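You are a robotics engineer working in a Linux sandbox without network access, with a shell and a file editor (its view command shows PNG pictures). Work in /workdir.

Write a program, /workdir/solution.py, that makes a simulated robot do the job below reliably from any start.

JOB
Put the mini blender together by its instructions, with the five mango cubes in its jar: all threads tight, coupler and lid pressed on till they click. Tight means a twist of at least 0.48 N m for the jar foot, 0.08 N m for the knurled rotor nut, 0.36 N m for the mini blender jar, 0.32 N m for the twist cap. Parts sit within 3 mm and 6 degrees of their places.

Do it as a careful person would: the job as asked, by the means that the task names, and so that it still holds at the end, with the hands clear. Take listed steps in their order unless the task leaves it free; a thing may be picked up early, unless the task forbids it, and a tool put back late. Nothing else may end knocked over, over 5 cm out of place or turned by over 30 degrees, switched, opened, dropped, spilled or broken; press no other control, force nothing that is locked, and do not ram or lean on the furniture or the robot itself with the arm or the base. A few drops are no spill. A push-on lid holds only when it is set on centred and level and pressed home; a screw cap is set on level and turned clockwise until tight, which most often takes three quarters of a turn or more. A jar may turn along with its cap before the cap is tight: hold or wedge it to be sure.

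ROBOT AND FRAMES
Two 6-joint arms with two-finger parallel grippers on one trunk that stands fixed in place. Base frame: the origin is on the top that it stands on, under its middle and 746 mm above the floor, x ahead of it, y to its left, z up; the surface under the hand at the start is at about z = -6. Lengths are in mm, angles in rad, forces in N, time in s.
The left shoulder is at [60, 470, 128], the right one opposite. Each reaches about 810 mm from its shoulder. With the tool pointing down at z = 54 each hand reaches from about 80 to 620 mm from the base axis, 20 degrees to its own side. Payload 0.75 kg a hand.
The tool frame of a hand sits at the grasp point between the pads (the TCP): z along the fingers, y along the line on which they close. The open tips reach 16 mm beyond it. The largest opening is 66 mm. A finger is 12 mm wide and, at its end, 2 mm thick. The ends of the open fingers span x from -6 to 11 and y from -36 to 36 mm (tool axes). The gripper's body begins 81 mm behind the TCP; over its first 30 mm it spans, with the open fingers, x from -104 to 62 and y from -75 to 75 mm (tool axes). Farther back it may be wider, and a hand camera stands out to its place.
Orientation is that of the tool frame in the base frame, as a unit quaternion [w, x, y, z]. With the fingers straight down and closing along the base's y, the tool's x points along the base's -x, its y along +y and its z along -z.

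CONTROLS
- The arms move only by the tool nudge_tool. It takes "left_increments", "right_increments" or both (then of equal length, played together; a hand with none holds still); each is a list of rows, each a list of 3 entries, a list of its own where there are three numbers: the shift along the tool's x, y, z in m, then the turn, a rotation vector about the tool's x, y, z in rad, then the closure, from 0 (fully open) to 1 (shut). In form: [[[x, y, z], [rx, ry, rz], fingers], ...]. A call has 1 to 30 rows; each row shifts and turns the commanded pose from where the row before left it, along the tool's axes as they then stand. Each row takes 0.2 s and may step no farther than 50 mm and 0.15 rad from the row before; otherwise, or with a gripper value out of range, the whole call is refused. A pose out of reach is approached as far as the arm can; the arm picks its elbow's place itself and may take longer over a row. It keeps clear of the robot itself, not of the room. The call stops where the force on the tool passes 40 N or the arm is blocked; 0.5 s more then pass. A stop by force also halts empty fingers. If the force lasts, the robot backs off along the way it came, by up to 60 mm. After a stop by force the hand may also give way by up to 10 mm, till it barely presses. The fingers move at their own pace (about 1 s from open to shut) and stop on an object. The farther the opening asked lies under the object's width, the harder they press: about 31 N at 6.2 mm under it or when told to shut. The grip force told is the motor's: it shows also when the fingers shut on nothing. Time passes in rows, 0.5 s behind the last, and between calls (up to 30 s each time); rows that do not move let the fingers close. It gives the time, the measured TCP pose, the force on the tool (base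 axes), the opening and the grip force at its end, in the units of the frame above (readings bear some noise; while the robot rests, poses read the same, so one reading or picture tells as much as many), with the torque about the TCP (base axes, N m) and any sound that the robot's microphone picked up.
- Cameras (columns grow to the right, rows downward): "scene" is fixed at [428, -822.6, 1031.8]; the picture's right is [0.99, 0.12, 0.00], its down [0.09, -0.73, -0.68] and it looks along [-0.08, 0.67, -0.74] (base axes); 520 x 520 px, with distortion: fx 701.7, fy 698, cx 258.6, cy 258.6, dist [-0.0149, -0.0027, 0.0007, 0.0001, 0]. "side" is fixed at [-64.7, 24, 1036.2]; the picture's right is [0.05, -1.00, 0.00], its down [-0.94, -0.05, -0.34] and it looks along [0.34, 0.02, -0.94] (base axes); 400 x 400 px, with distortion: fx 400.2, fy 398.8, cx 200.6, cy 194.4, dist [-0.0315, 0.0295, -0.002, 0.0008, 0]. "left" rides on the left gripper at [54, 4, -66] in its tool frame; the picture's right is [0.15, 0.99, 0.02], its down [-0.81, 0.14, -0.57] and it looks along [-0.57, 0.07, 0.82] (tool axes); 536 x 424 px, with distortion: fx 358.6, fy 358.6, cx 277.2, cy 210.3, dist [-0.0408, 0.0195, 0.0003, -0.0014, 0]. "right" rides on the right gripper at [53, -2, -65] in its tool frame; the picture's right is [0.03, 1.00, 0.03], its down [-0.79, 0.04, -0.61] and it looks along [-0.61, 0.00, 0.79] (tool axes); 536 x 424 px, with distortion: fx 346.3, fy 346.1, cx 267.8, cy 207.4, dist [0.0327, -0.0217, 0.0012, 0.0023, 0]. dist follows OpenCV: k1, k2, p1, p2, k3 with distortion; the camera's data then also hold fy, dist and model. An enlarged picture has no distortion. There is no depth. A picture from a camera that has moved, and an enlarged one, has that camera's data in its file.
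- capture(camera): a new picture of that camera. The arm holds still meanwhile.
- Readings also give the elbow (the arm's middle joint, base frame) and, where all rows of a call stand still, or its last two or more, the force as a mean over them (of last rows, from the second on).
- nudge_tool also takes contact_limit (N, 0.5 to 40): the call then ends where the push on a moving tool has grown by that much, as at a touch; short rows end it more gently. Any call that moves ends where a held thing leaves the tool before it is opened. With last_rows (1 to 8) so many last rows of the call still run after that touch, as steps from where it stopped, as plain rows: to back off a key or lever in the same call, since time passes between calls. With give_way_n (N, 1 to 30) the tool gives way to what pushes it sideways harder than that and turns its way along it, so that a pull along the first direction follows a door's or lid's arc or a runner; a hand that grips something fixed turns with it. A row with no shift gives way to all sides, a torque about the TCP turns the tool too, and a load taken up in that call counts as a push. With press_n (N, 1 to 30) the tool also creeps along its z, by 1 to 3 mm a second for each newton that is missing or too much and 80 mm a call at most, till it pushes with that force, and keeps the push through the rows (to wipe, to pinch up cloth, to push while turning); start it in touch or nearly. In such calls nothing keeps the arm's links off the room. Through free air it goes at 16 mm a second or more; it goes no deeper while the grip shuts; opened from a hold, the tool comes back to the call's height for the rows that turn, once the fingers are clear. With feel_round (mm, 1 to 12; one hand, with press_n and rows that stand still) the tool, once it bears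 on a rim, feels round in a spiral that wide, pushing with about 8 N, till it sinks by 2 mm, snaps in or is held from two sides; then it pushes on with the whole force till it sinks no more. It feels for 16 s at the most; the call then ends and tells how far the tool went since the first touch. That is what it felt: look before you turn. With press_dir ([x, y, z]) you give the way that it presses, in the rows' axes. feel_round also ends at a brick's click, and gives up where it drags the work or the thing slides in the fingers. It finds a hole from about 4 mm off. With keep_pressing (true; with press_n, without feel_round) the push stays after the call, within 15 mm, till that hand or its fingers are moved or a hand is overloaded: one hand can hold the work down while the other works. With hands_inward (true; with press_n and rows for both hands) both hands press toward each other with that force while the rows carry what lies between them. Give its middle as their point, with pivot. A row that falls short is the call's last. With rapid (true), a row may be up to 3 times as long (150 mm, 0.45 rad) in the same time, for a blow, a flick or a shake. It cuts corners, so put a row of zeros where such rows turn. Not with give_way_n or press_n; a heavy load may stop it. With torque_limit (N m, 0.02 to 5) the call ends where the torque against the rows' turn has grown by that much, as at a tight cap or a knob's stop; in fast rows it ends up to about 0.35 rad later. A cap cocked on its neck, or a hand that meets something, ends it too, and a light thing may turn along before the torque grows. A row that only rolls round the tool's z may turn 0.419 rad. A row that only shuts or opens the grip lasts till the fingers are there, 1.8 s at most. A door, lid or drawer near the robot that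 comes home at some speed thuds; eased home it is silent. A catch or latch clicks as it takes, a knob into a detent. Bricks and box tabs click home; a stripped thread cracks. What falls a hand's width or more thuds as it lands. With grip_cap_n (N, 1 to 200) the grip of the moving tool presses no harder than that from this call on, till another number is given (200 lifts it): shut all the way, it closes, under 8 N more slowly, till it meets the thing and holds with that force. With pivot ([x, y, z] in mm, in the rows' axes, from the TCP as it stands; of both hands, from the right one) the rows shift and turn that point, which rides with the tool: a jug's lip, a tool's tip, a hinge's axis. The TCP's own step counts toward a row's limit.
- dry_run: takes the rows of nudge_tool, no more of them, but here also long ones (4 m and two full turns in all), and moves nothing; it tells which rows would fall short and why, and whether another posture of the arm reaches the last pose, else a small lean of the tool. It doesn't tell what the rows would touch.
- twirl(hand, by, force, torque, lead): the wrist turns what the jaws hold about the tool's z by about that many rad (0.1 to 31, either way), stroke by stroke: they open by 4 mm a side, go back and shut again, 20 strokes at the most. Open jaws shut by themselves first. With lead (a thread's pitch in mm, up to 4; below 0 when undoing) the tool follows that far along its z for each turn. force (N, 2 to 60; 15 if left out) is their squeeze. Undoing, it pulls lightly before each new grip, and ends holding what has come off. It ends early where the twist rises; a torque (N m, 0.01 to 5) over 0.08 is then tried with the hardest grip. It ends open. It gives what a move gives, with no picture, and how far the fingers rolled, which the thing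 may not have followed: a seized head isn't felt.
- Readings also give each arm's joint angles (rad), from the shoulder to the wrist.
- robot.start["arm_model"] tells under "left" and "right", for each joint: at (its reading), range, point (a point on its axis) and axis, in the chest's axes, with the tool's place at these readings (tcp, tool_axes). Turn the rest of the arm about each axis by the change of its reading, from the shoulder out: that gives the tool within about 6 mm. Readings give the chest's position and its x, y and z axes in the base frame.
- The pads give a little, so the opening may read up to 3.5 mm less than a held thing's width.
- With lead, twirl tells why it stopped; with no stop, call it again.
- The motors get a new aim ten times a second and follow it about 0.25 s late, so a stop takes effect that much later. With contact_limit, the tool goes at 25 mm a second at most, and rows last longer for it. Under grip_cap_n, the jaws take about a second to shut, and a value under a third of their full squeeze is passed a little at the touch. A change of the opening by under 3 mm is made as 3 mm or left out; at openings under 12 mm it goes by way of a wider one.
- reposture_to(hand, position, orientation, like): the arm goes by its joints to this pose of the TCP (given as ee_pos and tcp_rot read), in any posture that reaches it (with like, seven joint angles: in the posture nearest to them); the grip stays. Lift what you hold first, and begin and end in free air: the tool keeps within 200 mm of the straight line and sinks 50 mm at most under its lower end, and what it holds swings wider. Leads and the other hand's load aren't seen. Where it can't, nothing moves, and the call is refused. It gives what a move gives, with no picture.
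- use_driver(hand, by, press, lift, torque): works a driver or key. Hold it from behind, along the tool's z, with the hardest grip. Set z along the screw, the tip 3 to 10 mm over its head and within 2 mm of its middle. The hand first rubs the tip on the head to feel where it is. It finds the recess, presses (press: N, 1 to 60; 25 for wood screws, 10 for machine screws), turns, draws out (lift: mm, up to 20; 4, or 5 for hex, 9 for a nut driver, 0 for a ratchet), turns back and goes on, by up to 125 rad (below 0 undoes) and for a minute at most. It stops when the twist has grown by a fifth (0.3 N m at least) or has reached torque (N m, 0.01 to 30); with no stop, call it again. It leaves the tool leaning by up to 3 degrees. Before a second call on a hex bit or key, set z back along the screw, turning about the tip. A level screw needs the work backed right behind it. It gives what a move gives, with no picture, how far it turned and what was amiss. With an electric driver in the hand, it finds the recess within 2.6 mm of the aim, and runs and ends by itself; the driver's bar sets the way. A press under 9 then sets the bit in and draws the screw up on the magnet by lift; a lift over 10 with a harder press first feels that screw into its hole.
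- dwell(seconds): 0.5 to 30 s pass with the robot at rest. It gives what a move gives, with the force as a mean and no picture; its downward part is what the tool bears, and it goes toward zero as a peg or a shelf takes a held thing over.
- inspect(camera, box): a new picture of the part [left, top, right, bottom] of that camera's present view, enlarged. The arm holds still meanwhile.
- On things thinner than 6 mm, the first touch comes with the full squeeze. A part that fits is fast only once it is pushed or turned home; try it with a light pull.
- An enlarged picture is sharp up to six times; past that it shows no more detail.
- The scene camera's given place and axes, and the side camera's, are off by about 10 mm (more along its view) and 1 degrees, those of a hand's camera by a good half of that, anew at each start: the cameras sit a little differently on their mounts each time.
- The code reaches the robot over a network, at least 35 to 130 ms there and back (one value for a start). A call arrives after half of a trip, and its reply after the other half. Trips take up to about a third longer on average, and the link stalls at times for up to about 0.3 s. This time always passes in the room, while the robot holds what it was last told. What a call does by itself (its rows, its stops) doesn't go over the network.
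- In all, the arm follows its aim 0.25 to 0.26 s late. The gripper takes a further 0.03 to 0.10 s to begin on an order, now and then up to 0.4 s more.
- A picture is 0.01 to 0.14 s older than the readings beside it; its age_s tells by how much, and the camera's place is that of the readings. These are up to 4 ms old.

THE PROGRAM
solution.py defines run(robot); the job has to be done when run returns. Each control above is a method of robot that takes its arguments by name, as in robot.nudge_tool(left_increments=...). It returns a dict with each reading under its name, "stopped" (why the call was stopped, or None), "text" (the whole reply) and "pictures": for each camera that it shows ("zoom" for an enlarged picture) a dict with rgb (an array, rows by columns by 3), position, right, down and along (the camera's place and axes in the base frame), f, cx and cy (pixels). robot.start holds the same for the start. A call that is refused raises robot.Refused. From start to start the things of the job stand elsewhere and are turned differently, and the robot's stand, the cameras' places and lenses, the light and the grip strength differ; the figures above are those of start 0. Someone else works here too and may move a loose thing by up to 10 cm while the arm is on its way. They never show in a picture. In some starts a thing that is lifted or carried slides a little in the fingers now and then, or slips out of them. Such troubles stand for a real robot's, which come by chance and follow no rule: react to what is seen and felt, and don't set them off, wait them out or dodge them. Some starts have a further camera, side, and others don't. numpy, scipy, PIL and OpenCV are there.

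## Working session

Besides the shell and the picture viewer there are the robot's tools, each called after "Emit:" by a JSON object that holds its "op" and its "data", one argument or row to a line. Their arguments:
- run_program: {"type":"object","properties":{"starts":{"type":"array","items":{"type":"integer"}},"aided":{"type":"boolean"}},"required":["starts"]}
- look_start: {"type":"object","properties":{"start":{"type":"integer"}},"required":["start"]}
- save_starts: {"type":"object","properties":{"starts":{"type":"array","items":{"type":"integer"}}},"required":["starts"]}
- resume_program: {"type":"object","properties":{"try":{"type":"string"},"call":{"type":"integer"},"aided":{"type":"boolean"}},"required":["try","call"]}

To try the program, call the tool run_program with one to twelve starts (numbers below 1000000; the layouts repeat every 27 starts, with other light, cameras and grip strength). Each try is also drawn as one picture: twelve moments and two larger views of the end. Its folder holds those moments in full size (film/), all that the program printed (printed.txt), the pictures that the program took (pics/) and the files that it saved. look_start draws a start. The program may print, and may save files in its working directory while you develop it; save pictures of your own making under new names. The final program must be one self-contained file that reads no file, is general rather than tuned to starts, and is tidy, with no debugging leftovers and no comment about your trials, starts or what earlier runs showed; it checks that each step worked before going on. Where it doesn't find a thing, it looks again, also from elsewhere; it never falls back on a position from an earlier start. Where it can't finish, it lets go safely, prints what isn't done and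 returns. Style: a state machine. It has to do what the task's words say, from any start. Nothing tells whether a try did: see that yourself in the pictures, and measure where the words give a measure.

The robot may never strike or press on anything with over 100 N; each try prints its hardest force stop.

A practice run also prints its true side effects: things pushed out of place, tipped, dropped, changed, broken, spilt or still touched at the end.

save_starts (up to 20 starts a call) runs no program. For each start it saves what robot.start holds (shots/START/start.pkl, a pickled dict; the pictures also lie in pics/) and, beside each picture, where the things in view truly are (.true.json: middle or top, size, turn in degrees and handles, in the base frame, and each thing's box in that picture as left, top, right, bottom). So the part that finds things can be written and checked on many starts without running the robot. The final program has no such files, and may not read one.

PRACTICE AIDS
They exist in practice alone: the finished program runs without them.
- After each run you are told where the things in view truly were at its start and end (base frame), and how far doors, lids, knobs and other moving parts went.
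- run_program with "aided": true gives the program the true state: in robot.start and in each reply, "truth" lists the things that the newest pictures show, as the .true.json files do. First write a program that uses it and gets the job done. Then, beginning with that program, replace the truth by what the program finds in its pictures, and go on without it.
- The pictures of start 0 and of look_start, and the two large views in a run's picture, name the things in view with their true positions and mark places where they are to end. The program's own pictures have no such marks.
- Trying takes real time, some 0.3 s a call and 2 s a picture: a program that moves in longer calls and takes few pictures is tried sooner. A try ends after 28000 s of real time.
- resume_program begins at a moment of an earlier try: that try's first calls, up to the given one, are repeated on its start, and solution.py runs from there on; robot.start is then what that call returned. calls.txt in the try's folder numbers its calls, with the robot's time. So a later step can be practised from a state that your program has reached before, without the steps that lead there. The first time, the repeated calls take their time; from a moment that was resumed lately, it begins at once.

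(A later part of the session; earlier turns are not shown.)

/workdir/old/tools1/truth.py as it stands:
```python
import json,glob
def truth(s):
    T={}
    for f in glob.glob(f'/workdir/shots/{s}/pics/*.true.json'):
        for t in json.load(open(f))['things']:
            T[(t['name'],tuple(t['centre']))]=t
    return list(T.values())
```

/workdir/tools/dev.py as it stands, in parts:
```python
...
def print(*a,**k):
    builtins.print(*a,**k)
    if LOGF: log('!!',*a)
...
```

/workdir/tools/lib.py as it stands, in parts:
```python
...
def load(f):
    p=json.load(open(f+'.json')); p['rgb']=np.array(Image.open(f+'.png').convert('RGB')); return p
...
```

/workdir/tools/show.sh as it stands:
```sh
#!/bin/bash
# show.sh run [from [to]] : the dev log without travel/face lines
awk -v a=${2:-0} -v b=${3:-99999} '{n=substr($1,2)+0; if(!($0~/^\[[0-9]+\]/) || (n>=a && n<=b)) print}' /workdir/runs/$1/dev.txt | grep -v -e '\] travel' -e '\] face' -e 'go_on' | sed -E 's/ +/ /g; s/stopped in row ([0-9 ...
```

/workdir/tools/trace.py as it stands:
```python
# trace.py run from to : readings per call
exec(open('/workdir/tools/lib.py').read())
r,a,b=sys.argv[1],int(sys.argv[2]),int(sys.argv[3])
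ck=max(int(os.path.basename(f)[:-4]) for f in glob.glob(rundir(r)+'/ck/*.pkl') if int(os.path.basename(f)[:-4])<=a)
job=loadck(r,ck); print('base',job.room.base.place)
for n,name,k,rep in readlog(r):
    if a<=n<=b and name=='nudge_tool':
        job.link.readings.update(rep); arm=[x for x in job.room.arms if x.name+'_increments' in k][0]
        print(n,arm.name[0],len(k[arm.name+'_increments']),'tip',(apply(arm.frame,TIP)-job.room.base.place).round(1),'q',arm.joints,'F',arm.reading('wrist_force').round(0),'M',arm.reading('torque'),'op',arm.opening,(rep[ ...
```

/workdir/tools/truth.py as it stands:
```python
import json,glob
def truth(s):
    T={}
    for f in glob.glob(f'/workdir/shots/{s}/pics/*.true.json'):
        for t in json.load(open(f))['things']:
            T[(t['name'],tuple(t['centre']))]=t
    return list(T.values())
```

```bash
cd /workdir && tools/show.sh 049_start34 674 860 | sed -E 's/tight \[.*((\([^()]*\), ){8}\([^()]*\)\])/tight ... \1/' | cut -c1-300; tools/show.sh 049_start34 999 1163 | sed -E 's/tight \[.*((\([^()]*\), ){8}\([^()]*\)\])/tight ... \1/' | cut -c1-300
```

```text
[674] measure sealing ring rel [0.7 0.5 -2.6] tilt [-3 -0.3] | moved [0.6 2.7 -2.4] own [-0.5 -0.2 0.7](0.69) [0.3 -0 -0.7](0.93) other [-1.1 -0.3 -0.4](0.73) [-1 1.2 0](0.80) TRUE [0 -1 -0.2] yaw -119 tilt 0 base yaw 177 tilt 0 [293, -10]
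[674] == jar:find sim 1094s
[678] located jar at [372.8 -199 -3.8] off [8.7 7.1 2]
[678] == jar:pick sim 1110s
[678] plan jar right lean -0.4 merit 0.45
[681] seat at [301 -4 -8.3] off [8 6 1.4] 0.7
[683] take jar at [373.6 -199.1 -4] off [9.5 7.1 1.7] 0.71
[687] gripped 46.8 48.1 [-0.5 0.4 0] [-0.9 0.9 0.4]
[688] == jar:place sim 1142s
[693] unseen left jar 0.3
[694] measure jar rel [2.3 -1 22.3] tilt [-0.2 0.4] | moved [-1.6 1.5 -4.8] own [-0.1 -0.2 -0.7](0.38) [-0 -0.1 -0.5](0.52) other -- [0.3 0.5 -0.3](0.64) TRUE [0 -0.1 17.5] yaw -47 tilt 2 base yaw 177 tilt 0 [293, -10]
[702] measure jar rel [-1.7 2.1 9.1] tilt [0.3 -0.5] | moved [-2.2 1.7 -4.1] own [0.2 -0.2 0.9](0.51) [-0.1 0 -1.1](0.53) other [-1.6 1.8 -1.2](0.37) [0.4 0 -1.4](0.57) TRUE [-2.2 0.7 9] yaw -46 tilt 2 base yaw 177 tilt 0 [293, -10]
[711] measure jar rel [-3.6 -0.3 14.7] tilt [1.6 0.3] | moved [-3.6 0 0.5] own [-0.3 0.1 0.2](0.58) [0.1 -0.1 -0.3](0.52) other [2.3 -1.6 -1.7](0.50) [0.2 0.4 -0.3](0.59) TRUE [-1.2 -0.3 14] yaw -46 tilt 2 base yaw 177 tilt 0 [293, -10]
[724] measure jar rel [-0.8 1 13.8] tilt [0.3 -0.3] | moved [-0.7 1.2 -0.3] own [0.1 0 -0.1](0.63) [-0 0 0.1](0.53) other [0.1 0.1 -0](0.56) [0.6 -0.3 -0.5](0.60) TRUE [0.1 -0 13.5] yaw -43 tilt 1 base yaw 177 tilt 0 [293, -10]
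[730] measure jar rel [0.7 0.2 14.2] tilt [-0.1 0] | moved [-0.4 0.4 0.1] own [0 -0 -0.2](0.66) [-0 0 0.1](0.54) other [0.4 0.4 0.2](0.53) [0.7 0.1 -0.2](0.58) TRUE [1.8 -0.3 14] yaw -46 tilt 0 base yaw 177 tilt 0 [293, -10]
[731] lower 8.3 reached 8.2 [0.1 -0.1] TRUE [0.3 0.1 8]
[732] lower 3.3 reached 2.5 [0.4 -0.1] TRUE [0 -0.1 3]
[733] lower -1.7 reached 2.9 [0.8 0.9] TRUE [0.3 0.1 3]
[737] measure jar rel [-0.2 0.1 2.6] tilt [-0.4 -0.2] | moved [0.1 0.1 -0.2] own [-0 -0 -0.1](0.68) [-0 0 0.1](0.56) other [0.1 0.9 0.5](0.47) [0.4 0.6 0.2](0.63) TRUE [0.3 0.1 3] yaw -48 tilt 0 base yaw 177 tilt 0 [293, -11]
[737] == jar:screw sim 1194s
[739] >> nudge_tool TORQUE@4 
[739] stroke 21 TORQUE@4 turned 8 M [0.16 -0.06 -0.16] 56.8 [-0.1 0.8 2.7] TRUE [-0.6 -0.2 3] yaw -56 tilt 0 base yaw 176 tilt 0 [294, -11]
[739] == jar:tighten sim 1201s
[776] not tight ... (0.1, 43), (0.1, 44), (0.13, 45), (0.12, 46), (0.1, 48), (0.12, 49), (0.11, 51), (0.1, 52), (0.12, 53)] 57.1 TRUE [-0.4 0.7 2.5] yaw -101 tilt 0 base yaw 170 tilt 0 [298, -16]
[776] == jar:regrip sim 1231s
[783] measure jar rel [-0.1 0 2.3] tilt [-0.3 0.1] | moved [-0.7 0.3 0.2] own [-0 -0.2 0.5](0.74) [-0 0 -0.4](0.54) other [0.1 1.4 0.1](0.55) [1.2 0.2 -0.4](0.61) TRUE [-0.4 0.7 2.5] yaw -101 tilt 0 base yaw 170 tilt 0 [298, -16]
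[783] plan turn jar right lean 0.5 grip 82.4 merit 1.7807274153917776
[786] take jar at [304.3 -8.8 107.9] off [6.7 6.5 1.1] 0.74
[791] gripped 49.0 50.0 [0.5 -0.1 -0] [0.1 0.1 -0.2]
[791] == jar:screw sim 1265s
[795] stroke 63 None turned 211 M [0.55 -0.08 0.38] 49.4 [0.5 -0.3 1.7] TRUE [-0.4 0.3 0.5] yaw 101 tilt 0 base yaw 170 tilt 0 [298, -16]
[795] == jar:regrip sim 1286s
[801] measure jar rel [0.7 -1.1 -0.5] tilt [-0 -0.1] | moved [1.3 -1.4 -3.3] own [0.3 -0.6 -0.8](0.42) -- other [-1.8 2.8 2.3](0.52) [0.1 0.9 0.7](0.59) TRUE [-0.4 0.3 0.5] yaw 101 tilt 0 base yaw 170 tilt 0 [298, -16]
[801] plan turn jar right lean 0.3 grip 82.4 merit 1.6681182090420756
[804] take jar at [304.7 -9.4 105.2] off [7 6.3 0.5] 0.71
[813] gripped 53.8 53.0 [-1.2 -0.3 -2.9] [-0.4 -0.7 -2.5]
[813] == jar:screw sim 1320s
[815] >> nudge_tool TORQUE@11 
[815] stroke 58 TORQUE@11 turned 236 M [0.1 -0.16 -0.11] 54.4 [-1.2 0.2 1.6] TRUE [-0.6 0.6 0.5] yaw 76 tilt 0 base yaw 170 tilt 0 [298, -16]
[815] == jar:tighten sim 1325s
[854] tight ... (0.12, 274), (0.1, 275), (0.11, 276), (0.12, 277), (0.21, 279), (0.26, 280), (0.35, 280), (0.5, 281), (0.59, 282)] 54.8 TRUE [-0.3 0.2 -0] yaw 31 tilt 0 base yaw 170 tilt 0 [297, -16]
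[854] == jar:check sim 1357s
[860] measure jar rel [-0.9 0.7 0.5] tilt [-0.2 -0] | moved [0.3 0.5 -0.4] own [-0.1 -0.1 0.3](0.61) -- other [-0.2 1.1 0.1](0.53) [-0.1 0.8 0.1](0.61) TRUE [-0.3 0.2 -0] yaw 31 tilt 0 base yaw 170 tilt 0 [297, -16]
[860] == mango cube:find sim 1363s
[999] == lid:find sim 1608s
[1003] located lid at [220.1 -162.2 -4.1] off [9.1 5.8 1.7]
[1003] == lid:pick sim 1620s
[1003] plan lid right lean -0.3 merit -0.07
[1005] seat at [303.1 -8.6 -8.8] off [6.1 7.4 0.9] 0.62
[1007] take lid at [220.7 -161.9 -4.5] off [9.7 6.1 1.2] 0.93
[1011] gripped 53.1 53.4 [-0.4 0.9 0.6] [-0.3 0.8 -0.3]
[1012] == lid:place sim 1634s
[1019] measure lid rel [1.3 2.9 23.1] tilt [-0.3 1.6] | moved [-0.2 1.2 -2.8] own [-0.1 0 -0.3](0.95) [0.3 -0.8 -2](0.74) other [-0 -0.3 0.9](0.87) [-0.3 0.2 1.3](0.60) TRUE [1 4 21] yaw -122 tilt 2 base yaw 170 tilt 0 [297, -16]
[1025] measure lid rel [-0 1.1 12.9] tilt [0.2 -0.6] | moved [-0.2 0.3 0] own [-0.1 -0 -0.1](0.95) [0 -0.3 -1.3](0.69) other [-0 -0.2 1](0.87) [-0.1 -0.3 1.1](0.56) TRUE [0 1 11] yaw -122 tilt 1 base yaw 170 tilt 0 [297, -16]
[1026] lower 6.5 reached 7.1 [-0.5 0.5] TRUE [1 -1 5.5]
[1027] lower 1.5 reached 3.1 [0.4 0.1] TRUE [0 0 1]
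[1028] lower -3.5 reached 3.4 [0.5 0.3] TRUE [0 -1 1]
[1032] measure lid rel [0 -0.6 2.8] tilt [-0.4 -1] | moved [0.1 -0.3 -0.3] own [0 0 0](0.94) [0.2 -0.7 -1.5](0.67) other [0.1 -0.3 1.2](0.91) [-0.1 -0.1 1.6](0.69) TRUE [0 -1 1] yaw -122 tilt 1 base yaw 170 tilt 0 [297, -16]
[1032] == lid:press sim 1662s
[1033] press 12 [8 15 16.1] [-0.13 -1.33 1.96]
[1034] press 20 [8.9 13.2 21.6] [0.06 -1.92 1.98]
[1035] >> nudge_tool {'heard': 'snap'}
[1035] press 26 snap [2.4 4.8 20.1] [-0.01 -3.19 1.22]
[1035] == lid:check sim 1669s
[1042] measure lid rel [0.3 0.8 1.8] tilt [-0.1 0.1] | moved [0 2.8 0.2] own [-0.1 0 -0.2](0.97) [0.4 0.6 -1.2](0.70) other [0.1 -0.3 0.8](0.90) [0.2 -2.7 -0.6](0.55) TRUE [0 0 0] yaw -121 tilt 0 base yaw 170 tilt 0 [297, -16]
[1042] == twist cap:find sim 1674s
[1046] located twist cap at [354.4 -313.6 -4.3] off [11.4 7.4 1.5]
[1046] == twist cap:pick sim 1689s
[1046] plan twist cap right lean 0.6 merit 1.33
[1048] seat at [302.4 -10.4 -10.4] off [5.4 5.6 -0.7] 0.91
[1051] take twist cap at [354.8 -313.9 -4.1] off [11.8 7.1 1.6] 0.61
[1056] gripped 7.6 7.7 [-0.3 1.2 1.2] [-0.3 1.3 1.1]
[1057] == twist cap:place sim 1710s
[1064] measure twist cap rel [1.3 -3.1 23.6] tilt [0.5 0.4] | moved [0.4 -0.1 -0.3] own [0.1 -0 0.2](0.63) [0.1 0 0.1](0.71) other [-1.2 -0.5 0.1](0.72) [-1 -0.9 -0](0.87) TRUE [1 -3 23.7] yaw -61 tilt 1 base yaw 170 tilt 0 [297, -16] lid yaw -121
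[1079] measure twist cap rel [-0.3 -0.8 12.4] tilt [0.4 -0] | moved [-0.1 0.1 0] own [0.1 -0.1 0.2](0.66) [0 0.1 0](0.68) other [-1.4 -0.8 -0.3](0.77) [-1.2 -1.2 -0.5](0.84) TRUE [0 -1 12.2] yaw -59 tilt 1 base yaw 170 tilt 0 [297, -16] lid yaw -121
[1080] lower 8.0 reached 6.9 [-1.2 0.4] TRUE [1 0 7.2]
[1081] lower 3.0 reached 2.3 [-0.2 0.7] TRUE [0 -1 3.2]
[1082] lower -2.0 reached 0.1 [0.3 0.1] TRUE [0 0 0.7]
[1086] measure twist cap rel [-0 0 0.3] tilt [-0.1 -0.1] | moved [0.1 -0.2 0] own [0 -0 0.1](0.79) [0 0.1 -0](0.80) other [-1.2 -0.7 -0.1](0.80) [-1.1 -1 -0.3](0.83) TRUE [0 0 0.7] yaw -62 tilt 0 base yaw 170 tilt 0 [297, -16] lid yaw -121
[1086] == twist cap:screw sim 1746s
[1090] take lid at [304.4 -10 227.6] off [7.4 6 2.3] 0.88
[1099] gripped 53.1 53.4 [0.2 -0.2 -3.1] [0.1 0.1 -2.8]
[1100] stroke 0 None turned 0 M [-0.1 0.05 0.04] 7.6 [-0.3 -0 0.2] TRUE [0 0 0.7] yaw -62 tilt 0 base yaw 170 tilt 0 [297, -16] lid yaw -121
[1100] == twist cap:regrip sim 1772s
[1110] measure twist cap rel [-0 -0 0.3] tilt [-0 0.1] | moved [-0 -0.3 0.6] own [-0 -0.1 0.1](0.71) [-0.1 0.1 -0.2](0.68) other [1.4 0.1 0.8](0.80) [1.3 0 0.8](0.81) TRUE [0 0 0.7] yaw -62 tilt 0 base yaw 170 tilt 0 [297, -16] lid yaw -121
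[1110] plan turn twist cap right lean 0.5 grip 7.6 merit 1.4316615649929116
[1112] take twist cap at [303.5 -9.6 249.1] off [6.5 6.4 1.4] 0.71
[1120] gripped 7.6 7.7 [-0.8 -0.5 0.9] [0.1 -0 1.2]
[1120] == twist cap:screw sim 1800s
[1123] take lid at [304.6 -9.7 227.7] off [7.6 6.3 2] 0.85
[1128] gripped 52.9 53.4 [-1.1 1.5 -0.3] [1.2 2.9 -1.1]
[1129] >> nudge_tool TORQUE@22 
[1129] stroke 52 TORQUE@22 turned 53 M [0.17 -0.22 -0.08] 7.6 [0.2 -0.9 -0.2] TRUE [-1 -1 0.2] yaw -113 tilt 0 base yaw 170 tilt 0 [297, -16] lid yaw -121
[1129] == twist cap:tighten sim 1819s
[1151] tight ... (0.37, 68), (0.38, 69), (0.44, 70), (0.43, 72), (0.42, 73), (0.41, 74), (0.46, 75), (0.43, 76), (0.65, 77)] 7.8 TRUE [0 0 0.2] yaw -135 tilt 0 base yaw 170 tilt 0 [297, -17] lid yaw -121
[1151] == twist cap:check sim 1837s
[1161] measure twist cap rel [-0.1 -0 -0.5] tilt [-0.2 0.3] | moved [-0.5 0.6 -0.5] own [-0 0 -0.1](0.76) [0.1 0.1 -0.4](0.63) other [1.2 0.2 1.5](0.90) [1.2 0.2 1.5](0.83) TRUE [0 0 0.2] yaw -134 tilt 0 base yaw 170 tilt 0 [297, -17] lid yaw -121
[1161] == :finish sim 1849s
[1163] !! The blender is together.
```

```bash
cd /workdir && tools/show.sh 049_start34 307 399 | cut -c1-300; for r in 7 9 11; do echo "--- $r"; tools/show.sh 049_start$r | awk '/== rotor:pick/{p=1} /== rotor:lay/{p=0} p' | grep -e lower -e '!!' -e plan -e gripped | cut -c1-200; done
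```

```text
[307] measure jar foot rel [0.4 0.3 0] tilt [-0.1 -0.1] | moved [1.3 -1.4 -1] own [-0 -0.2 -0.1](0.89) -- other [1.5 1.4 -0.5](0.76) [1 1 -0.3](0.88) TRUE [0 0 -1.9] yaw -144 tilt 0 base yaw 177 tilt 0 [293, -11]
[307] == rotor:find sim 428s
[311] located rotor at [278.6 342.7 -3.8] off [2.6 5.7 2.2]
[311] == rotor:pick sim 444s
[311] plan rotor left lean 0.0 merit 0.26
[313] seat at [299.6 -1.9 -8.8] off [6.6 9.1 1] 0.76
[315] take rotor at [278.9 343.1 -4.2] off [2.9 6.1 1.8] 0.88
[319] gripped 16.0 17.5 [0.5 -0.7 0.6] [0.9 -0.8 1.6]
[320] == rotor:place sim 464s
[326] measure rotor rel [1.1 4.2 41.2] tilt [-0.1 -1.3] | moved [0.1 0.9 -0.8] own [0.5 1.2 -1.4](0.67) [-0 -0.1 -0.1](0.87) other [-1.3 1.6 1](0.82) [-1.1 1.9 0.6](0.75) TRUE [2 4 41.5] yaw -115 tilt 1 base yaw 177 tilt 0 [293, -11]
[341] measure rotor rel [0.6 -1.3 33.9] tilt [-0.5 0.7] | moved [-0.1 -0.8 0.9] own [-0.1 -0.5 0.5](0.73) [0 -0 -0](0.84) other [-0.6 5.3 -1.6](0.80) [-1.2 1.9 0.6](0.70) TRUE [1 0 33] yaw -115 tilt 1 base yaw 177 tilt 0 [293, -11]
[355] measure rotor rel [0.2 -0.3 27.3] tilt [-1 0.1] | moved [-0.1 -0.1 -0.3] own [-0.2 -0.5 0.3](0.75) [0.1 -0 -0.1](0.85) other [0.3 9.3 -4.2](0.83) [-1 2 0.7](0.73) TRUE [1 1 26.5] yaw -114 tilt 1 base yaw 177 tilt 0 [293, -11]
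[356] lower 25.0 reached 27.2 [-0.4 0] TRUE [1 1 26.5]
[357] lower 20.0 reached 24.9 [0.1 -0.3] TRUE [0 1 24.5]
[361] measure rotor rel [-0 0.7 25.1] tilt [-0.3 0.1] | moved [0.2 0.5 0.2] own [-0.1 -0.6 0.5](0.78) [0.1 -0 0](0.85) other [-0.1 8.3 -3.7](0.83) [-1.3 1.8 0.6](0.72) TRUE [0 1 24.5] yaw -115 tilt 1 base yaw 177 tilt 0 [293, -11]
[361] !! rotor, place: it does not go in
[361] == rotor:recover sim 507s
[365] seat at [299.6 -2 -8.9] off [6.6 9 0.8] 0.77
[365] == rotor:place sim 514s
[370] measure rotor rel [-0.7 3.3 51.6] tilt [0.6 0.3] | moved [-0.1 0.5 -0.8] own [0.1 0.5 -0.8](0.88) [0 -0.1 -0](0.88) other [-1.2 2 0.5](0.84) [-1.2 1.7 0.6](0.76) TRUE [0 4 51] yaw -115 tilt 1 base yaw 177 tilt 0 [293, -11]
[381] measure rotor rel [0 -0.7 28.2] tilt [0.3 0.2] | moved [0 -0.9 0.6] own [0.1 -0.5 0.4](0.76) [0 -0 -0](0.84) other [-1 3.4 -0.8](0.79) [-1.2 1.6 0.5](0.74) TRUE [1 0 27.5] yaw -115 tilt 1 base yaw 177 tilt 0 [293, -11]
[382] lower 25.0 reached 22.7 [-1.3 -0.6] TRUE [2 2 22.5]
[383] lower 20.0 reached 18.4 [-0.3 0.1] TRUE [1 1 17.5]
[384] lower 15.0 reached 15.0 [-0.3 0.1] TRUE [1 1 14.5]
[385] lower 10.0 reached 8.8 [-0.1 -0.1] TRUE [1 1 8.5]
[386] lower 5.0 reached 4.4 [-0.1 0] TRUE [1 1 3.5]
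[387] lower 0.0 reached 0.2 [-0.2 -0.1] TRUE [0 1 -0.5]
[388] lower -5.0 reached 0.1 [-0.4 0.1] TRUE [1 1 -0.5]
[392] measure rotor rel [0.1 -0.1 0.3] tilt [-0.2 0.4] | moved [-0.1 0 0.3] own [0 -0.2 0.3](0.87) [0 -0.1 -0.1](0.95) other [-1.8 -0 1.4](0.83) [-1.5 1.6 0.3](0.79) TRUE [1 1 -0.5] yaw -115 tilt 1 base yaw 177 tilt 0 [293, -11]
[392] == rotor:lay sim 538s
[392] == rotor:check sim 538s
[399] measure rotor rel [0.3 0 -0] tilt [-0.9 0.1] | moved [0.1 0 -0.1] own [0.1 0.1 -0.2](0.93) [0.1 -0.1 -0.1](0.98) other [-2 -1.5 2.8](0.77) [-1.4 1.7 0.5](0.80) TRUE [1 1 -0.5] yaw -116 tilt 0 base yaw 177 tilt 0 [293, -11]
[399] == rotor nut:find sim 546s
--- 7
[290] plan rotor left lean 0.0 merit 0.26
[301] gripped 16.1 17.5 [2.4 -1.6 1] [2.9 -1.6 1.9]
[335] lower 25.0 reached 27.0 [-0.2 -0.2] TRUE [0 0 26.5]
[336] lower 20.0 reached 22.2 [-0.1 -0.4] TRUE [0 0 21.5]
[337] lower 15.0 reached 21.1 [0.1 -0.9] TRUE [0 1 20.5]
[341] !! rotor, place: it does not go in
[366] lower 25.0 reached 24.1 [-1.5 -0.5] TRUE [2 0 24.5]
[367] lower 20.0 reached 20.9 [-0.2 -0.7] TRUE [0 1 20.5]
[368] lower 15.0 reached 17.1 [-0.4 0.5] TRUE [1 0 17]
[369] lower 10.0 reached 9.8 [-0.3 0.1] TRUE [1 0 9.5]
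[370] lower 5.0 reached 4.1 [-0.2 0.1] TRUE [0 0 4.5]
[371] lower 0.0 reached -0.2 [-0.2 -0.3] TRUE [0 0 -0.5]
[372] lower -5.0 reached -0.2 [-0.4 -0.1] TRUE [0 0 -0.5]
--- 9
[205] plan rotor left lean -0.2 merit 0.0
[216] gripped 15.8 17.3 [0.3 -0 0.7] [0.5 -0.2 1.2]
[229] lower 25.0 reached 29.7 [0.7 -2.1] TRUE [-1 2 29.4]
[233] !! rotor, place: it does not go in
[258] lower 25.0 reached 29.9 [0.4 -0.9] TRUE [-1 0 30.4]
[262] !! rotor, place: it does not go in
[279] lower 25.0 reached 29.4 [1.5 0.2] TRUE [-2 0 28.9]
[280] lower 20.0 reached 24.0 [0.5 0.4] TRUE [-1 -1 23.4]
[281] lower 15.0 reached 19.2 [0.7 0.4] TRUE [-1 0 19.4]
[282] lower 10.0 reached 14.3 [0.5 0.4] TRUE [-1 -1 13.9]
[283] lower 5.0 reached 8.7 [-0.1 0.4] TRUE [0 -1 8.4]
[284] lower 0.0 reached 6.1 [-0.4 0.9] TRUE [0 -1 6.4]
--- 11
[249] plan rotor left lean -0.1 merit 0.11
[258] gripped 15.4 16.8 [4.2 -1.3 2] [4.8 -1 2.2]
[273] lower 25.0 reached 28.3 [1.9 -0.1] TRUE [-2 0 26.5]
[274] lower 20.0 reached 24.8 [1.3 0.5] TRUE [-2 0 23]
[278] !! rotor, place: it does not go in
[311] lower 25.0 reached 27.2 [-0.3 0.2] TRUE [0 0 25.5]
[312] lower 20.0 reached 20.6 [0.1 -0.8] TRUE [0 1 19.5]
[313] lower 15.0 reached 16.1 [0 -0.9] TRUE [0 1 14.5]
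[314] lower 10.0 reached 13.2 [-0.1 -0.5] TRUE [0 0 12.5]
[315] lower 5.0 reached 6.8 [-0.1 0] TRUE [0 0 6]
[316] lower 0.0 reached 2.3 [0.1 -1.1] TRUE [0 1 2]
[317] lower -5.0 reached 0.0 [-0.3 -0.7] TRUE [0 1 -0.5]
```

```bash
cd /workdir; cat tools/lib.py
```

```text
import sys,glob,pickle,json,os,time
import numpy as np
for _f in sorted(glob.glob('/workdir/src/p[0-9]*.py'))+['/workdir/tools/dev.py']: exec(compile(open(_f).read(),_f,'exec'))
sys.path.insert(0,'/workdir/tools')
from truth import truth
from PIL import Image
SC=[1.036,0.99,0.975,1.,0.986,1.026,0.964,1.008,0.997,0.997,0.966,0.966,1.031,0.975,1.031,1.031,1.011,0.986,0.966,0.984,1.017,0.994,1.017,1.01,1.023,1.017,0.982]
def load(f):
    p=json.load(open(f+'.json')); p['rgb']=np.array(Image.open(f+'.png').convert('RGB')); return p
def overlay(view,items,k=1,crop=None,text='',gamma=.75):
    im=cv2.resize(((view.rgb/255.)**gamma*255).astype(np.uint8),None,fx=k,fy=k,interpolation=cv2.INTER_CUBIC); P=[]
    for (shape,frame),col in zip(items,[(0,255,0),(0,255,255),(255,0,255),(255,255,0)]*29):
        t=Trace(view,shape,frame); p=(t.pixels+.5)*k-.5; P.append(p)
        for x,y in np.round(p).astype(int): im[y:y+1+(k>1),x:x+1+(k>1)]=col
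    if crop and len(np.vstack(P)):
        P=np.vstack(P); c=(P.min(0)+P.max(0))/2; r=np.ptp(P,axis=0).max()*.6+4
        M=np.array([[crop/2/r,0,crop/2-c[0]*crop/2/r],[0,crop/2/r,crop/2-c[1]*crop/2/r]])
        im=cv2.warpAffine(im,M,(crop,crop),flags=cv2.INTER_AREA)
    cv2.putText(im,text,(2,12),0,.42,(255,255,0))
    return im
def sheet(ims,cols,out='/tmp/m.png'):
    h=max(i.shape[0] for i in ims); w=max(i.shape[1] for i in ims); cols=min(cols,len(ims))
    W=np.zeros((h*((len(ims)+cols-1)//cols),w*cols,3),np.uint8)
    for k,i in enumerate(ims): W[h*(k//cols):h*(k//cols)+i.shape[0],w*(k%cols):w*(k%cols)+i.shape[1]]=i
    Image.fromarray(W).save(out)
def rundir(run): return glob.glob(f'/workdir/runs/{run}')[0]
def runs(pat): return [os.path.basename(d) for d in sorted(glob.glob(f'/workdir/runs/{pat}'))]
def _all(f):
    f=open(f,'rb')
    while True:
        try: yield _U(f).load()
        except EOFError: return
def readlog(run): return list(_all(rundir(run)+'/log.pkl'))
def loadck(run,n): return _U(open(f'{rundir(run)}/ck/{n}.pkl','rb')).load()[0]
class Rec(dict):
    __getattr__=dict.get
    @property
    def view(o):
        v=View(load(o.file)); v.frame=o.frame
        for b,f in o.blockers:
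            if isinstance(b,np.ndarray): B=Block.__new__(Block); B.faces=b; b=B
            v.blockers.append((b,f))
        return v
    @property
    def sh(o): return o.shape or o.kind.shape.sized(o.scale)
def views(run):
    R=[Rec(o) for o in _all(rundir(run)+'/views.pkl')]
    F=sorted(glob.glob(rundir(run)+'/pics/*.png'),key=lambda f:int(os.path.basename(f).split('_')[0]))
    F=F[-sum(l[1] in('capture','inspect') for l in readlog(run)):]
    for o in R: o['file']=F[o.pic][:-4]; o['run']=run
    return R
import re
def gauge(r): return np.array(re.findall(r'survey right.*off \[(.*?)\]',open(rundir(r)+'/dev.txt').read())[-1].split(),float)
```

```bash
cd /workdir && python3 tools/trace.py 049_start9 217 262 | cut -c1-170; python3 tools/trace.py 049_start34 552 596 | cut -c1-170
```

```text
base [346.87 -28.39   0.36]
217 l 5 tip [-23.3 365.4  37.2] q [-0.64 -1.36  2.    0.26  1.01  1.28] F [-0. -0. -6.] M [-0.1  -0.22 -0.09] op 15.8 
218 l 24 tip [  0.2   1.2 160.2] q [-1.12 -0.56  0.3   0.17  1.73  2.36] F [-7. 14. -5.] M [0.17 0.11 0.05] op 15.8 
223 l 5 tip [  0.9   0.9 142.6] q [-1.11 -0.68  0.57  0.15  1.52  2.42] F [  9. -18.   4.] M [0.21 0.04 0.03] op 15.8 
224 l 2 tip [ -0.3   0.2 144.3] q [-1.11 -0.69  0.58  0.14  1.5   2.43] F [  8. -17.   2.] M [ 0.1  -0.04  0.02] op 15.8 
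229 l 3 tip [ -0.3   2.  146.4] q [-1.12 -0.63  0.48  0.18  1.6   2.36] F [-8. 18. -5.] M [-0.21 -0.01 -0.09] op 15.8 
234 l 4 tip [ -0.7   2.6 148. ] q [-1.12 -0.63  0.47  0.18  1.61  2.36] F [-4. 10. -4.] M [-0.17 -0.02 -0.01] op 15.8 
235 l 7 tip [ -2.9   7.7 184.7] q [-1.12 -0.61  0.31  0.18  1.74  2.38] F [-8. 17. -7.] M [-0.19 -0.02 -0.02] op 15.7 
236 r 2 tip [-163.4  -98.   231.8] q [ 1.52 -1.69  1.81 -0.66  1.03  1.45] F [-0.  1. -4.] M [-0.14  0.08 -0.14] op 66.0 
238 l 2 tip [ -0.4   4.  167.6] q [-1.13 -0.58  0.31  0.19  1.74  2.36] F [-2.  4.  0.] M [0.2  0.18 0.  ] op 15.6 
243 l 5 tip [ -0.5   1.  145.4] q [-1.12 -0.59  0.4   0.17  1.66  2.35] F [ 5. -9. -0.] M [-0.03 -0.12  0.02] op 15.8 
244 l 2 tip [ -0.1   0.8 147.3] q [-1.12 -0.6   0.41  0.17  1.65  2.35] F [ 10. -20.   5.] M [ 0.16  0.15 -0.02] op 15.8 
245 l 2 tip [ -0.2  -0.7 153.8] q [-1.12 -0.6   0.39  0.17  1.66  2.35] F [ 3. -5.  0.] M [0.14 0.12 0.03] op 15.8 
246 l 2 tip [ -0.   -0.8 147.8] q [-1.12 -0.6   0.41  0.17  1.64  2.36] F [  9. -20.   4.] M [ 0.13  0.14 -0.03] op 15.8 
247 l 2 tip [  0.7   2.3 144.9] q [-1.12 -0.6   0.42  0.18  1.64  2.36] F [-1.  2. -4.] M [-0.18 -0.04 -0.04] op 15.8 
248 l 2 tip [  0.6  -1.  151.4] q [-1.12 -0.6   0.4   0.17  1.65  2.36] F [-2.  4. -6.] M [-0.19 -0.17  0.01] op 15.8 
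249 l 2 tip [  0.8  -1.3 148.7] q [-1.12 -0.59  0.39  0.17  1.65  2.36] F [-7. 13. -4.] M [-0.15 -0.14  0.01] op 15.8 
250 l 2 tip [ -0.1   0.3 144.9] q [-1.12 -0.59  0.4   0.17  1.65  2.36] F [  9. -20.   4.] M [ 0.07 -0.05  0.03] op 15.8 
251 l 2 tip [ -0.1   0.2 144.4] q [-1.12 -0.59  0.41  0.17  1.65  2.36] F [  4. -10.  -2.] M [-0.17 -0.02  0.  ] op 15.8 
252 l 2 tip [  0.2  -0.8 149.6] q [-1.12 -0.6   0.39  0.17  1.65  2.36] F [  8. -16.   3.] M [0.1  0.07 0.05] op 15.8 
253 l 2 tip [  0.1  -0.3 149.9] q [-1.12 -0.6   0.41  0.17  1.64  2.36] F [  8. -19.   5.] M [0.14 0.14 0.01] op 15.8 
258 l 2 tip [ -0.1   0.7 152.1] q [-1.13 -0.6   0.41  0.19  1.65  2.33] F [-8. 16. -6.] M [-0.23 -0.04 -0.09] op 15.8 
base [300.68  -3.52  -8.96]
552 l 7 tip [ -1.5   1.3 130.6] q [-1.1  -0.73  0.73 -0.07  1.59  2.87] F [ 10. -20.   5.] M [ 0.28 -0.05 -0.02] op 16.9 
553 l 4 tip [ -1.5   1.2 130.7] q [-1.1  -0.73  0.72 -0.07  1.59  2.88] F [  9. -19.  -2.] M [ 0.32  0.01 -0.01] op 16.9 
554 l 5 tip [ -1.7   1.2 135. ] q [-1.1  -0.74  0.73 -0.07  1.59  2.87] F [  6. -14.   1.] M [ 0.02 -0.04  0.02] op 31.9 
555 l 7 tip [ -2.3   2.  172.6] q [-1.09 -0.74  0.6  -0.07  1.71  2.87] F [-8. 16. -6.] M [-0.2  -0.17  0.01] op 31.9 
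560 l 30 tip [ -3.2   8.2 171. ] q [-1.09 -0.73  0.58 -0.06  1.72  0.17] F [ 0. -1.  1.] M [ 0.14  0.11 -0.05] op 31.9 
561 l 30 tip [ -1.6   1.  168.8] q [-1.09 -0.73  0.58 -0.06  1.71 -2.52] F [-4.  7. -4.] M [-0.2  -0.08 -0.01] op 31.9 
562 l 5 tip [ -0.7   1.6 171.1] q [-1.09 -0.72  0.57 -0.06  1.73 -2.88] F [-6. 11. -4.] M [-0.17 -0.02  0.  ] op 31.9 
564 l 2 tip [  0.5  -1.3 165.8] q [-1.09 -0.72  0.58 -0.06  1.7  -2.88] F [-1.  3.  1.] M [ 0.06 -0.01 -0.02] op 31.9 
565 l 2 tip [ -0.2  -1.  160.5] q [-1.09 -0.71  0.58 -0.06  1.71 -2.88] F [ 1. -2.  4.] M [ 0.27  0.02 -0.03] op 31.9 
566 l 6 tip [ -0.2  -1.3 135.8] q [-1.09 -0.72  0.68 -0.06  1.62 -2.88] F [  9. -18.   3.] M [ 0.2   0.17 -0.02] op 31.9 
567 l 2 tip [ -0.8  -0.1 137.6] q [-1.09 -0.73  0.69 -0.06  1.61 -2.88] F [  7. -14.   1.] M [-0.1   0.    0.01] op 31.9 
568 l 2 tip [ -1.4   0.6 142.3] q [-1.09 -0.73  0.67 -0.06  1.64 -2.88] F [ 2. -4. -3.] M [ 0.11 -0.05 -0.01] op 31.9 
569 l 2 tip [  0.2  -1.5 142. ] q [-1.09 -0.73  0.68 -0.06  1.62 -2.88] F [ 2. -6.  0.] M [ 0.16 -0.01  0.  ] op 31.9 
570 l 2 tip [ -0.2  -0.6 142.2] q [-1.09 -0.73  0.68 -0.06  1.62 -2.88] F [-1.  0. -1.] M [-0.24 -0.04 -0.01] op 31.9 
571 l 2 tip [ -0.2   0.1 136.6] q [-1.09 -0.72  0.68 -0.06  1.62 -2.88] F [-4.  9. -1.] M [-0.19 -0.11  0.01] op 31.9 
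572 l 2 tip [ -0.5  -0.3 137.6] q [-1.09 -0.73  0.69 -0.06  1.62 -2.88] F [  8. -17.   3.] M [ 0.22  0.06 -0.02] op 31.9 
573 l 2 tip [ -0.6  -0.3 137.4] q [-1.09 -0.73  0.69 -0.06  1.62 -2.88] F [  6. -10.  -1.] M [-0.05 -0.13  0.  ] op 31.9 
574 l 2 tip [ -0.3   0.3 139.8] q [-1.09 -0.72  0.68 -0.06  1.63 -2.88] F [-1. -0. -5.] M [-0.14 -0.18  0.06] op 31.9 
575 l 3 tip [ -0.1  -0.3 144.7] q [-1.09 -0.75  0.7  -0.06  1.61 -2.88] F [  9. -18.   3.] M [ 0.2   0.13 -0.02] op 31.9 
576 l 4 tip [ -0.5  -0.4 154.5] q [-1.09 -0.77  0.71 -0.06  1.6  -2.89] F [  8. -18.   4.] M [ 0.21  0.16 -0.02] op 31.9 
577 l 5 tip [ -0.5  -0.4 154.5] q [-1.09 -0.77  0.71 -0.06  1.6  -2.89] F [  8. -18.   4.] M [ 0.22  0.14 -0.02] op 31.9 
578 l 7 tip [ -2.1   3.2 190. ] q [-1.09 -0.77  0.59 -0.06  1.71 -2.88] F [-6. 10. -6.] M [-0.23 -0.12  0.03] op 31.9 
583 l 2 tip [ -1.1   2.3 177.2] q [-1.09 -0.75  0.59 -0.06  1.71 -2.89] F [-6. 11. -5.] M [-0.21  0.    0.01] op 31.9 
585 l 2 tip [  0.5  -0.6 162. ] q [-1.09 -0.71  0.58 -0.06  1.71 -2.88] F [-7. 14. -5.] M [ 0.2   0.02 -0.03] op 31.9 
586 l 2 tip [  1.6  -1.1 160.2] q [-1.09 -0.71  0.57 -0.06  1.71 -2.88] F [ 2. -5.  4.] M [ 0.17  0.18 -0.06] op 31.9 
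587 l 2 tip [  0.9   0.6 155.5] q [-1.09 -0.71  0.59 -0.06  1.7  -2.88] F [ 3. -5.  3.] M [ 0.01  0.06 -0.04] op 31.9 
588 l 2 tip [ -0.4   1.  152.7] q [-1.09 -0.71  0.6  -0.06  1.7  -2.88] F [  6. -12.   4.] M [0.22 0.03 0.  ] op 31.9 
589 l 2 tip [ -0.8  -1.  152. ] q [-1.1  -0.71  0.61 -0.06  1.69 -2.88] F [  8. -17.   4.] M [0.23 0.05 0.  ] op 31.9 
590 l 2 tip [  0.2  -0.4 156.7] q [-1.1  -0.72  0.61 -0.05  1.68 -2.89] F [ 10. -20.   4.] M [0.24 0.11 0.  ] op 31.9 
591 l 5 tip [ -0.7  -0.4 142.5] q [-1.1  -0.73  0.67 -0.06  1.63 -2.88] F [  8. -16.   4.] M [0.25 0.02 0.  ] op 31.9 
592 l 2 tip [ -0.5  -0.3 142.1] q [-1.09 -0.73  0.67 -0.06  1.63 -2.88] F [ 2. -6. -0.] M [0.2  0.02 0.01] op 31.9 
593 l 2 tip [ -0.   -1.4 137.6] q [-1.09 -0.73  0.69 -0.06  1.61 -2.88] F [  8. -18.   3.] M [ 0.27  0.07 -0.03] op 31.9 
594 l 2 tip [  0.5   0.1 139.8] q [-1.09 -0.73  0.68 -0.06  1.62 -2.88] F [-1.  1. -5.] M [-0.19 -0.19 -0.01] op 31.9 
595 l 3 tip [ -0.1  -0.9 137.3] q [-1.09 -0.73  0.69 -0.06  1.61 -2.88] F [  8. -13.   3.] M [ 0.29  0.08 -0.02] op 31.9 
596 l 5 tip [  0.   -0.8 137.3] q [-1.09 -0.73  0.69 -0.07  1.61 -2.89] F [  7. -14.   2.] M [ 0.31  0.01 -0.05] op 18.0 
```

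```bash
cd /workdir && ls runs | tail -32 | tr '\n' ' '; cat > /tmp/fr.py <<'E'
exec(open('/workdir/tools/lib.py').read())
import matplotlib; matplotlib.use('Agg'); import matplotlib.pyplot as plt
E
python3 -c "import matplotlib; print(matplotlib.__version__)"; python3 - <<'E'
import pickle,numpy as np
for s in range(8):
    d=pickle.load(open(f'/workdir/shots/{s}/start.pkl','rb'))
    for h in('left','right'): print(s,h,d[h+'_ee_pos'],d[h+'_tcp_rot'],d[h+'_wrist_force'],np.round(d['arm_model'][h]['tcp'],1))
print([k for k in d])
E
```

```text
033_start34 034_start34 035_start34 036_start34 037_start34 038_start34 039_start34 040_start34 041_start34 042_start34 043_start34 044_start0 044_start34 045_start1 045_start11 045_start15 045_start2 045_start4 045_start5 045_start8 045_start9 046_start1 046_start5 046_start8 047_start1 048_start1 049_start0 049_start11 049_start34 049_start5 049_start7 049_start9 0 left [266.8, 110.4, 292.4] [-0.004, 0.002, 1.0, 0.007] [-0.1, 0.9, -0.5] [266.7 110.5 164.4]
0 right [306.1, -175.0, 273.5] [-0.006, -0.003, 1.0, -0.007] [-0.5, 0.4, 0.5] [ 306.1 -175.   145.5]
1 left [344.9, 73.8, 241.9] [-0.005, 0.002, 1.0, 0.008] [0.7, -0.7, 0.6] [344.9  73.7 113.9]
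1 right [292.8, -196.1, 291.1] [-0.005, -0.003, 1.0, -0.003] [1.0, 0.9, -0.1] [ 292.6 -196.2  163. ]
2 left [285.3, 35.5, 245.4] [-0.004, 0.004, 1.0, 0.008] [0.7, -0.9, 0.4] [285.3  35.6 117.4]
2 right [327.4, -299.1, 324.8] [-0.007, 0.002, 1.0, -0.003] [0.7, -0.3, 0.4] [ 327.4 -299.2  196.9]
3 left [279.9, 69.4, 272.3] [-0.004, 0.004, 1.0, 0.006] [0.1, 0.1, 0.2] [279.7  69.4 144.3]
3 right [314.7, -158.8, 270.0] [-0.004, -0.003, 1.0, -0.005] [-0.1, 0.0, -0.2] [ 314.7 -158.7  141.9]
4 left [347.8, 55.1, 244.2] [-0.005, 0.003, 1.0, 0.008] [0.7, -1.3, 0.2] [347.7  54.9 116.2]
4 right [281.0, -213.7, 302.2] [-0.005, -0.003, 1.0, -0.003] [0.6, -0.2, -0.2] [ 280.9 -214.   174.3]
5 left [286.5, 207.6, 309.1] [-0.004, 0.002, 1.0, 0.006] [-0.8, -0.4, 0.0] [286.4 207.7 181.1]
5 right [338.2, -100.3, 242.3] [-0.005, -0.002, 1.0, -0.007] [0.2, -0.5, 0.3] [ 338.2 -100.3  114.3]
6 left [342.1, 84.3, 238.6] [-0.004, 0.004, 1.0, 0.007] [-1.3, 1.2, -0.7] [342.2  84.6 110.6]
6 right [349.6, -227.8, 239.8] [-0.005, -0.002, 1.0, -0.006] [-0.1, -0.3, -0.4] [ 349.6 -227.6  111.8]
7 left [395.4, 469.0, 234.6] [-0.007, 0.0, 1.0, 0.001] [-0.3, 0.1, -0.7] [395.3 469.2 106.6]
7 right [401.3, -331.4, 238.9] [-0.007, -0.001, 1.0, -0.004] [0.0, 0.4, 0.2] [ 401.3 -331.2  111. ]
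['stopped', 'text', 'time_s', 'left_ee_pos', 'left_tcp_rot', 'left_wrist_force', 'left_torque', 'left_opening', 'left_grip_force', 'left_joint angles', 'left_elbow', 'right_ee_pos', 'right_tcp_rot', 'right_wrist_force', 'right_torque', 'right_opening', 'right_grip_force', 'right_joint angles', 'right_elbow', 'chest position', 'chest axes', 'pictures', 'arm_model']Traceback (most recent call last):
  File "<string>", line 1, in <module>
    import matplotlib; print(matplotlib.__version__)
    ^^^^^^^^^^^^^^^^^
ModuleNotFoundError: No module named 'matplotlib'
```

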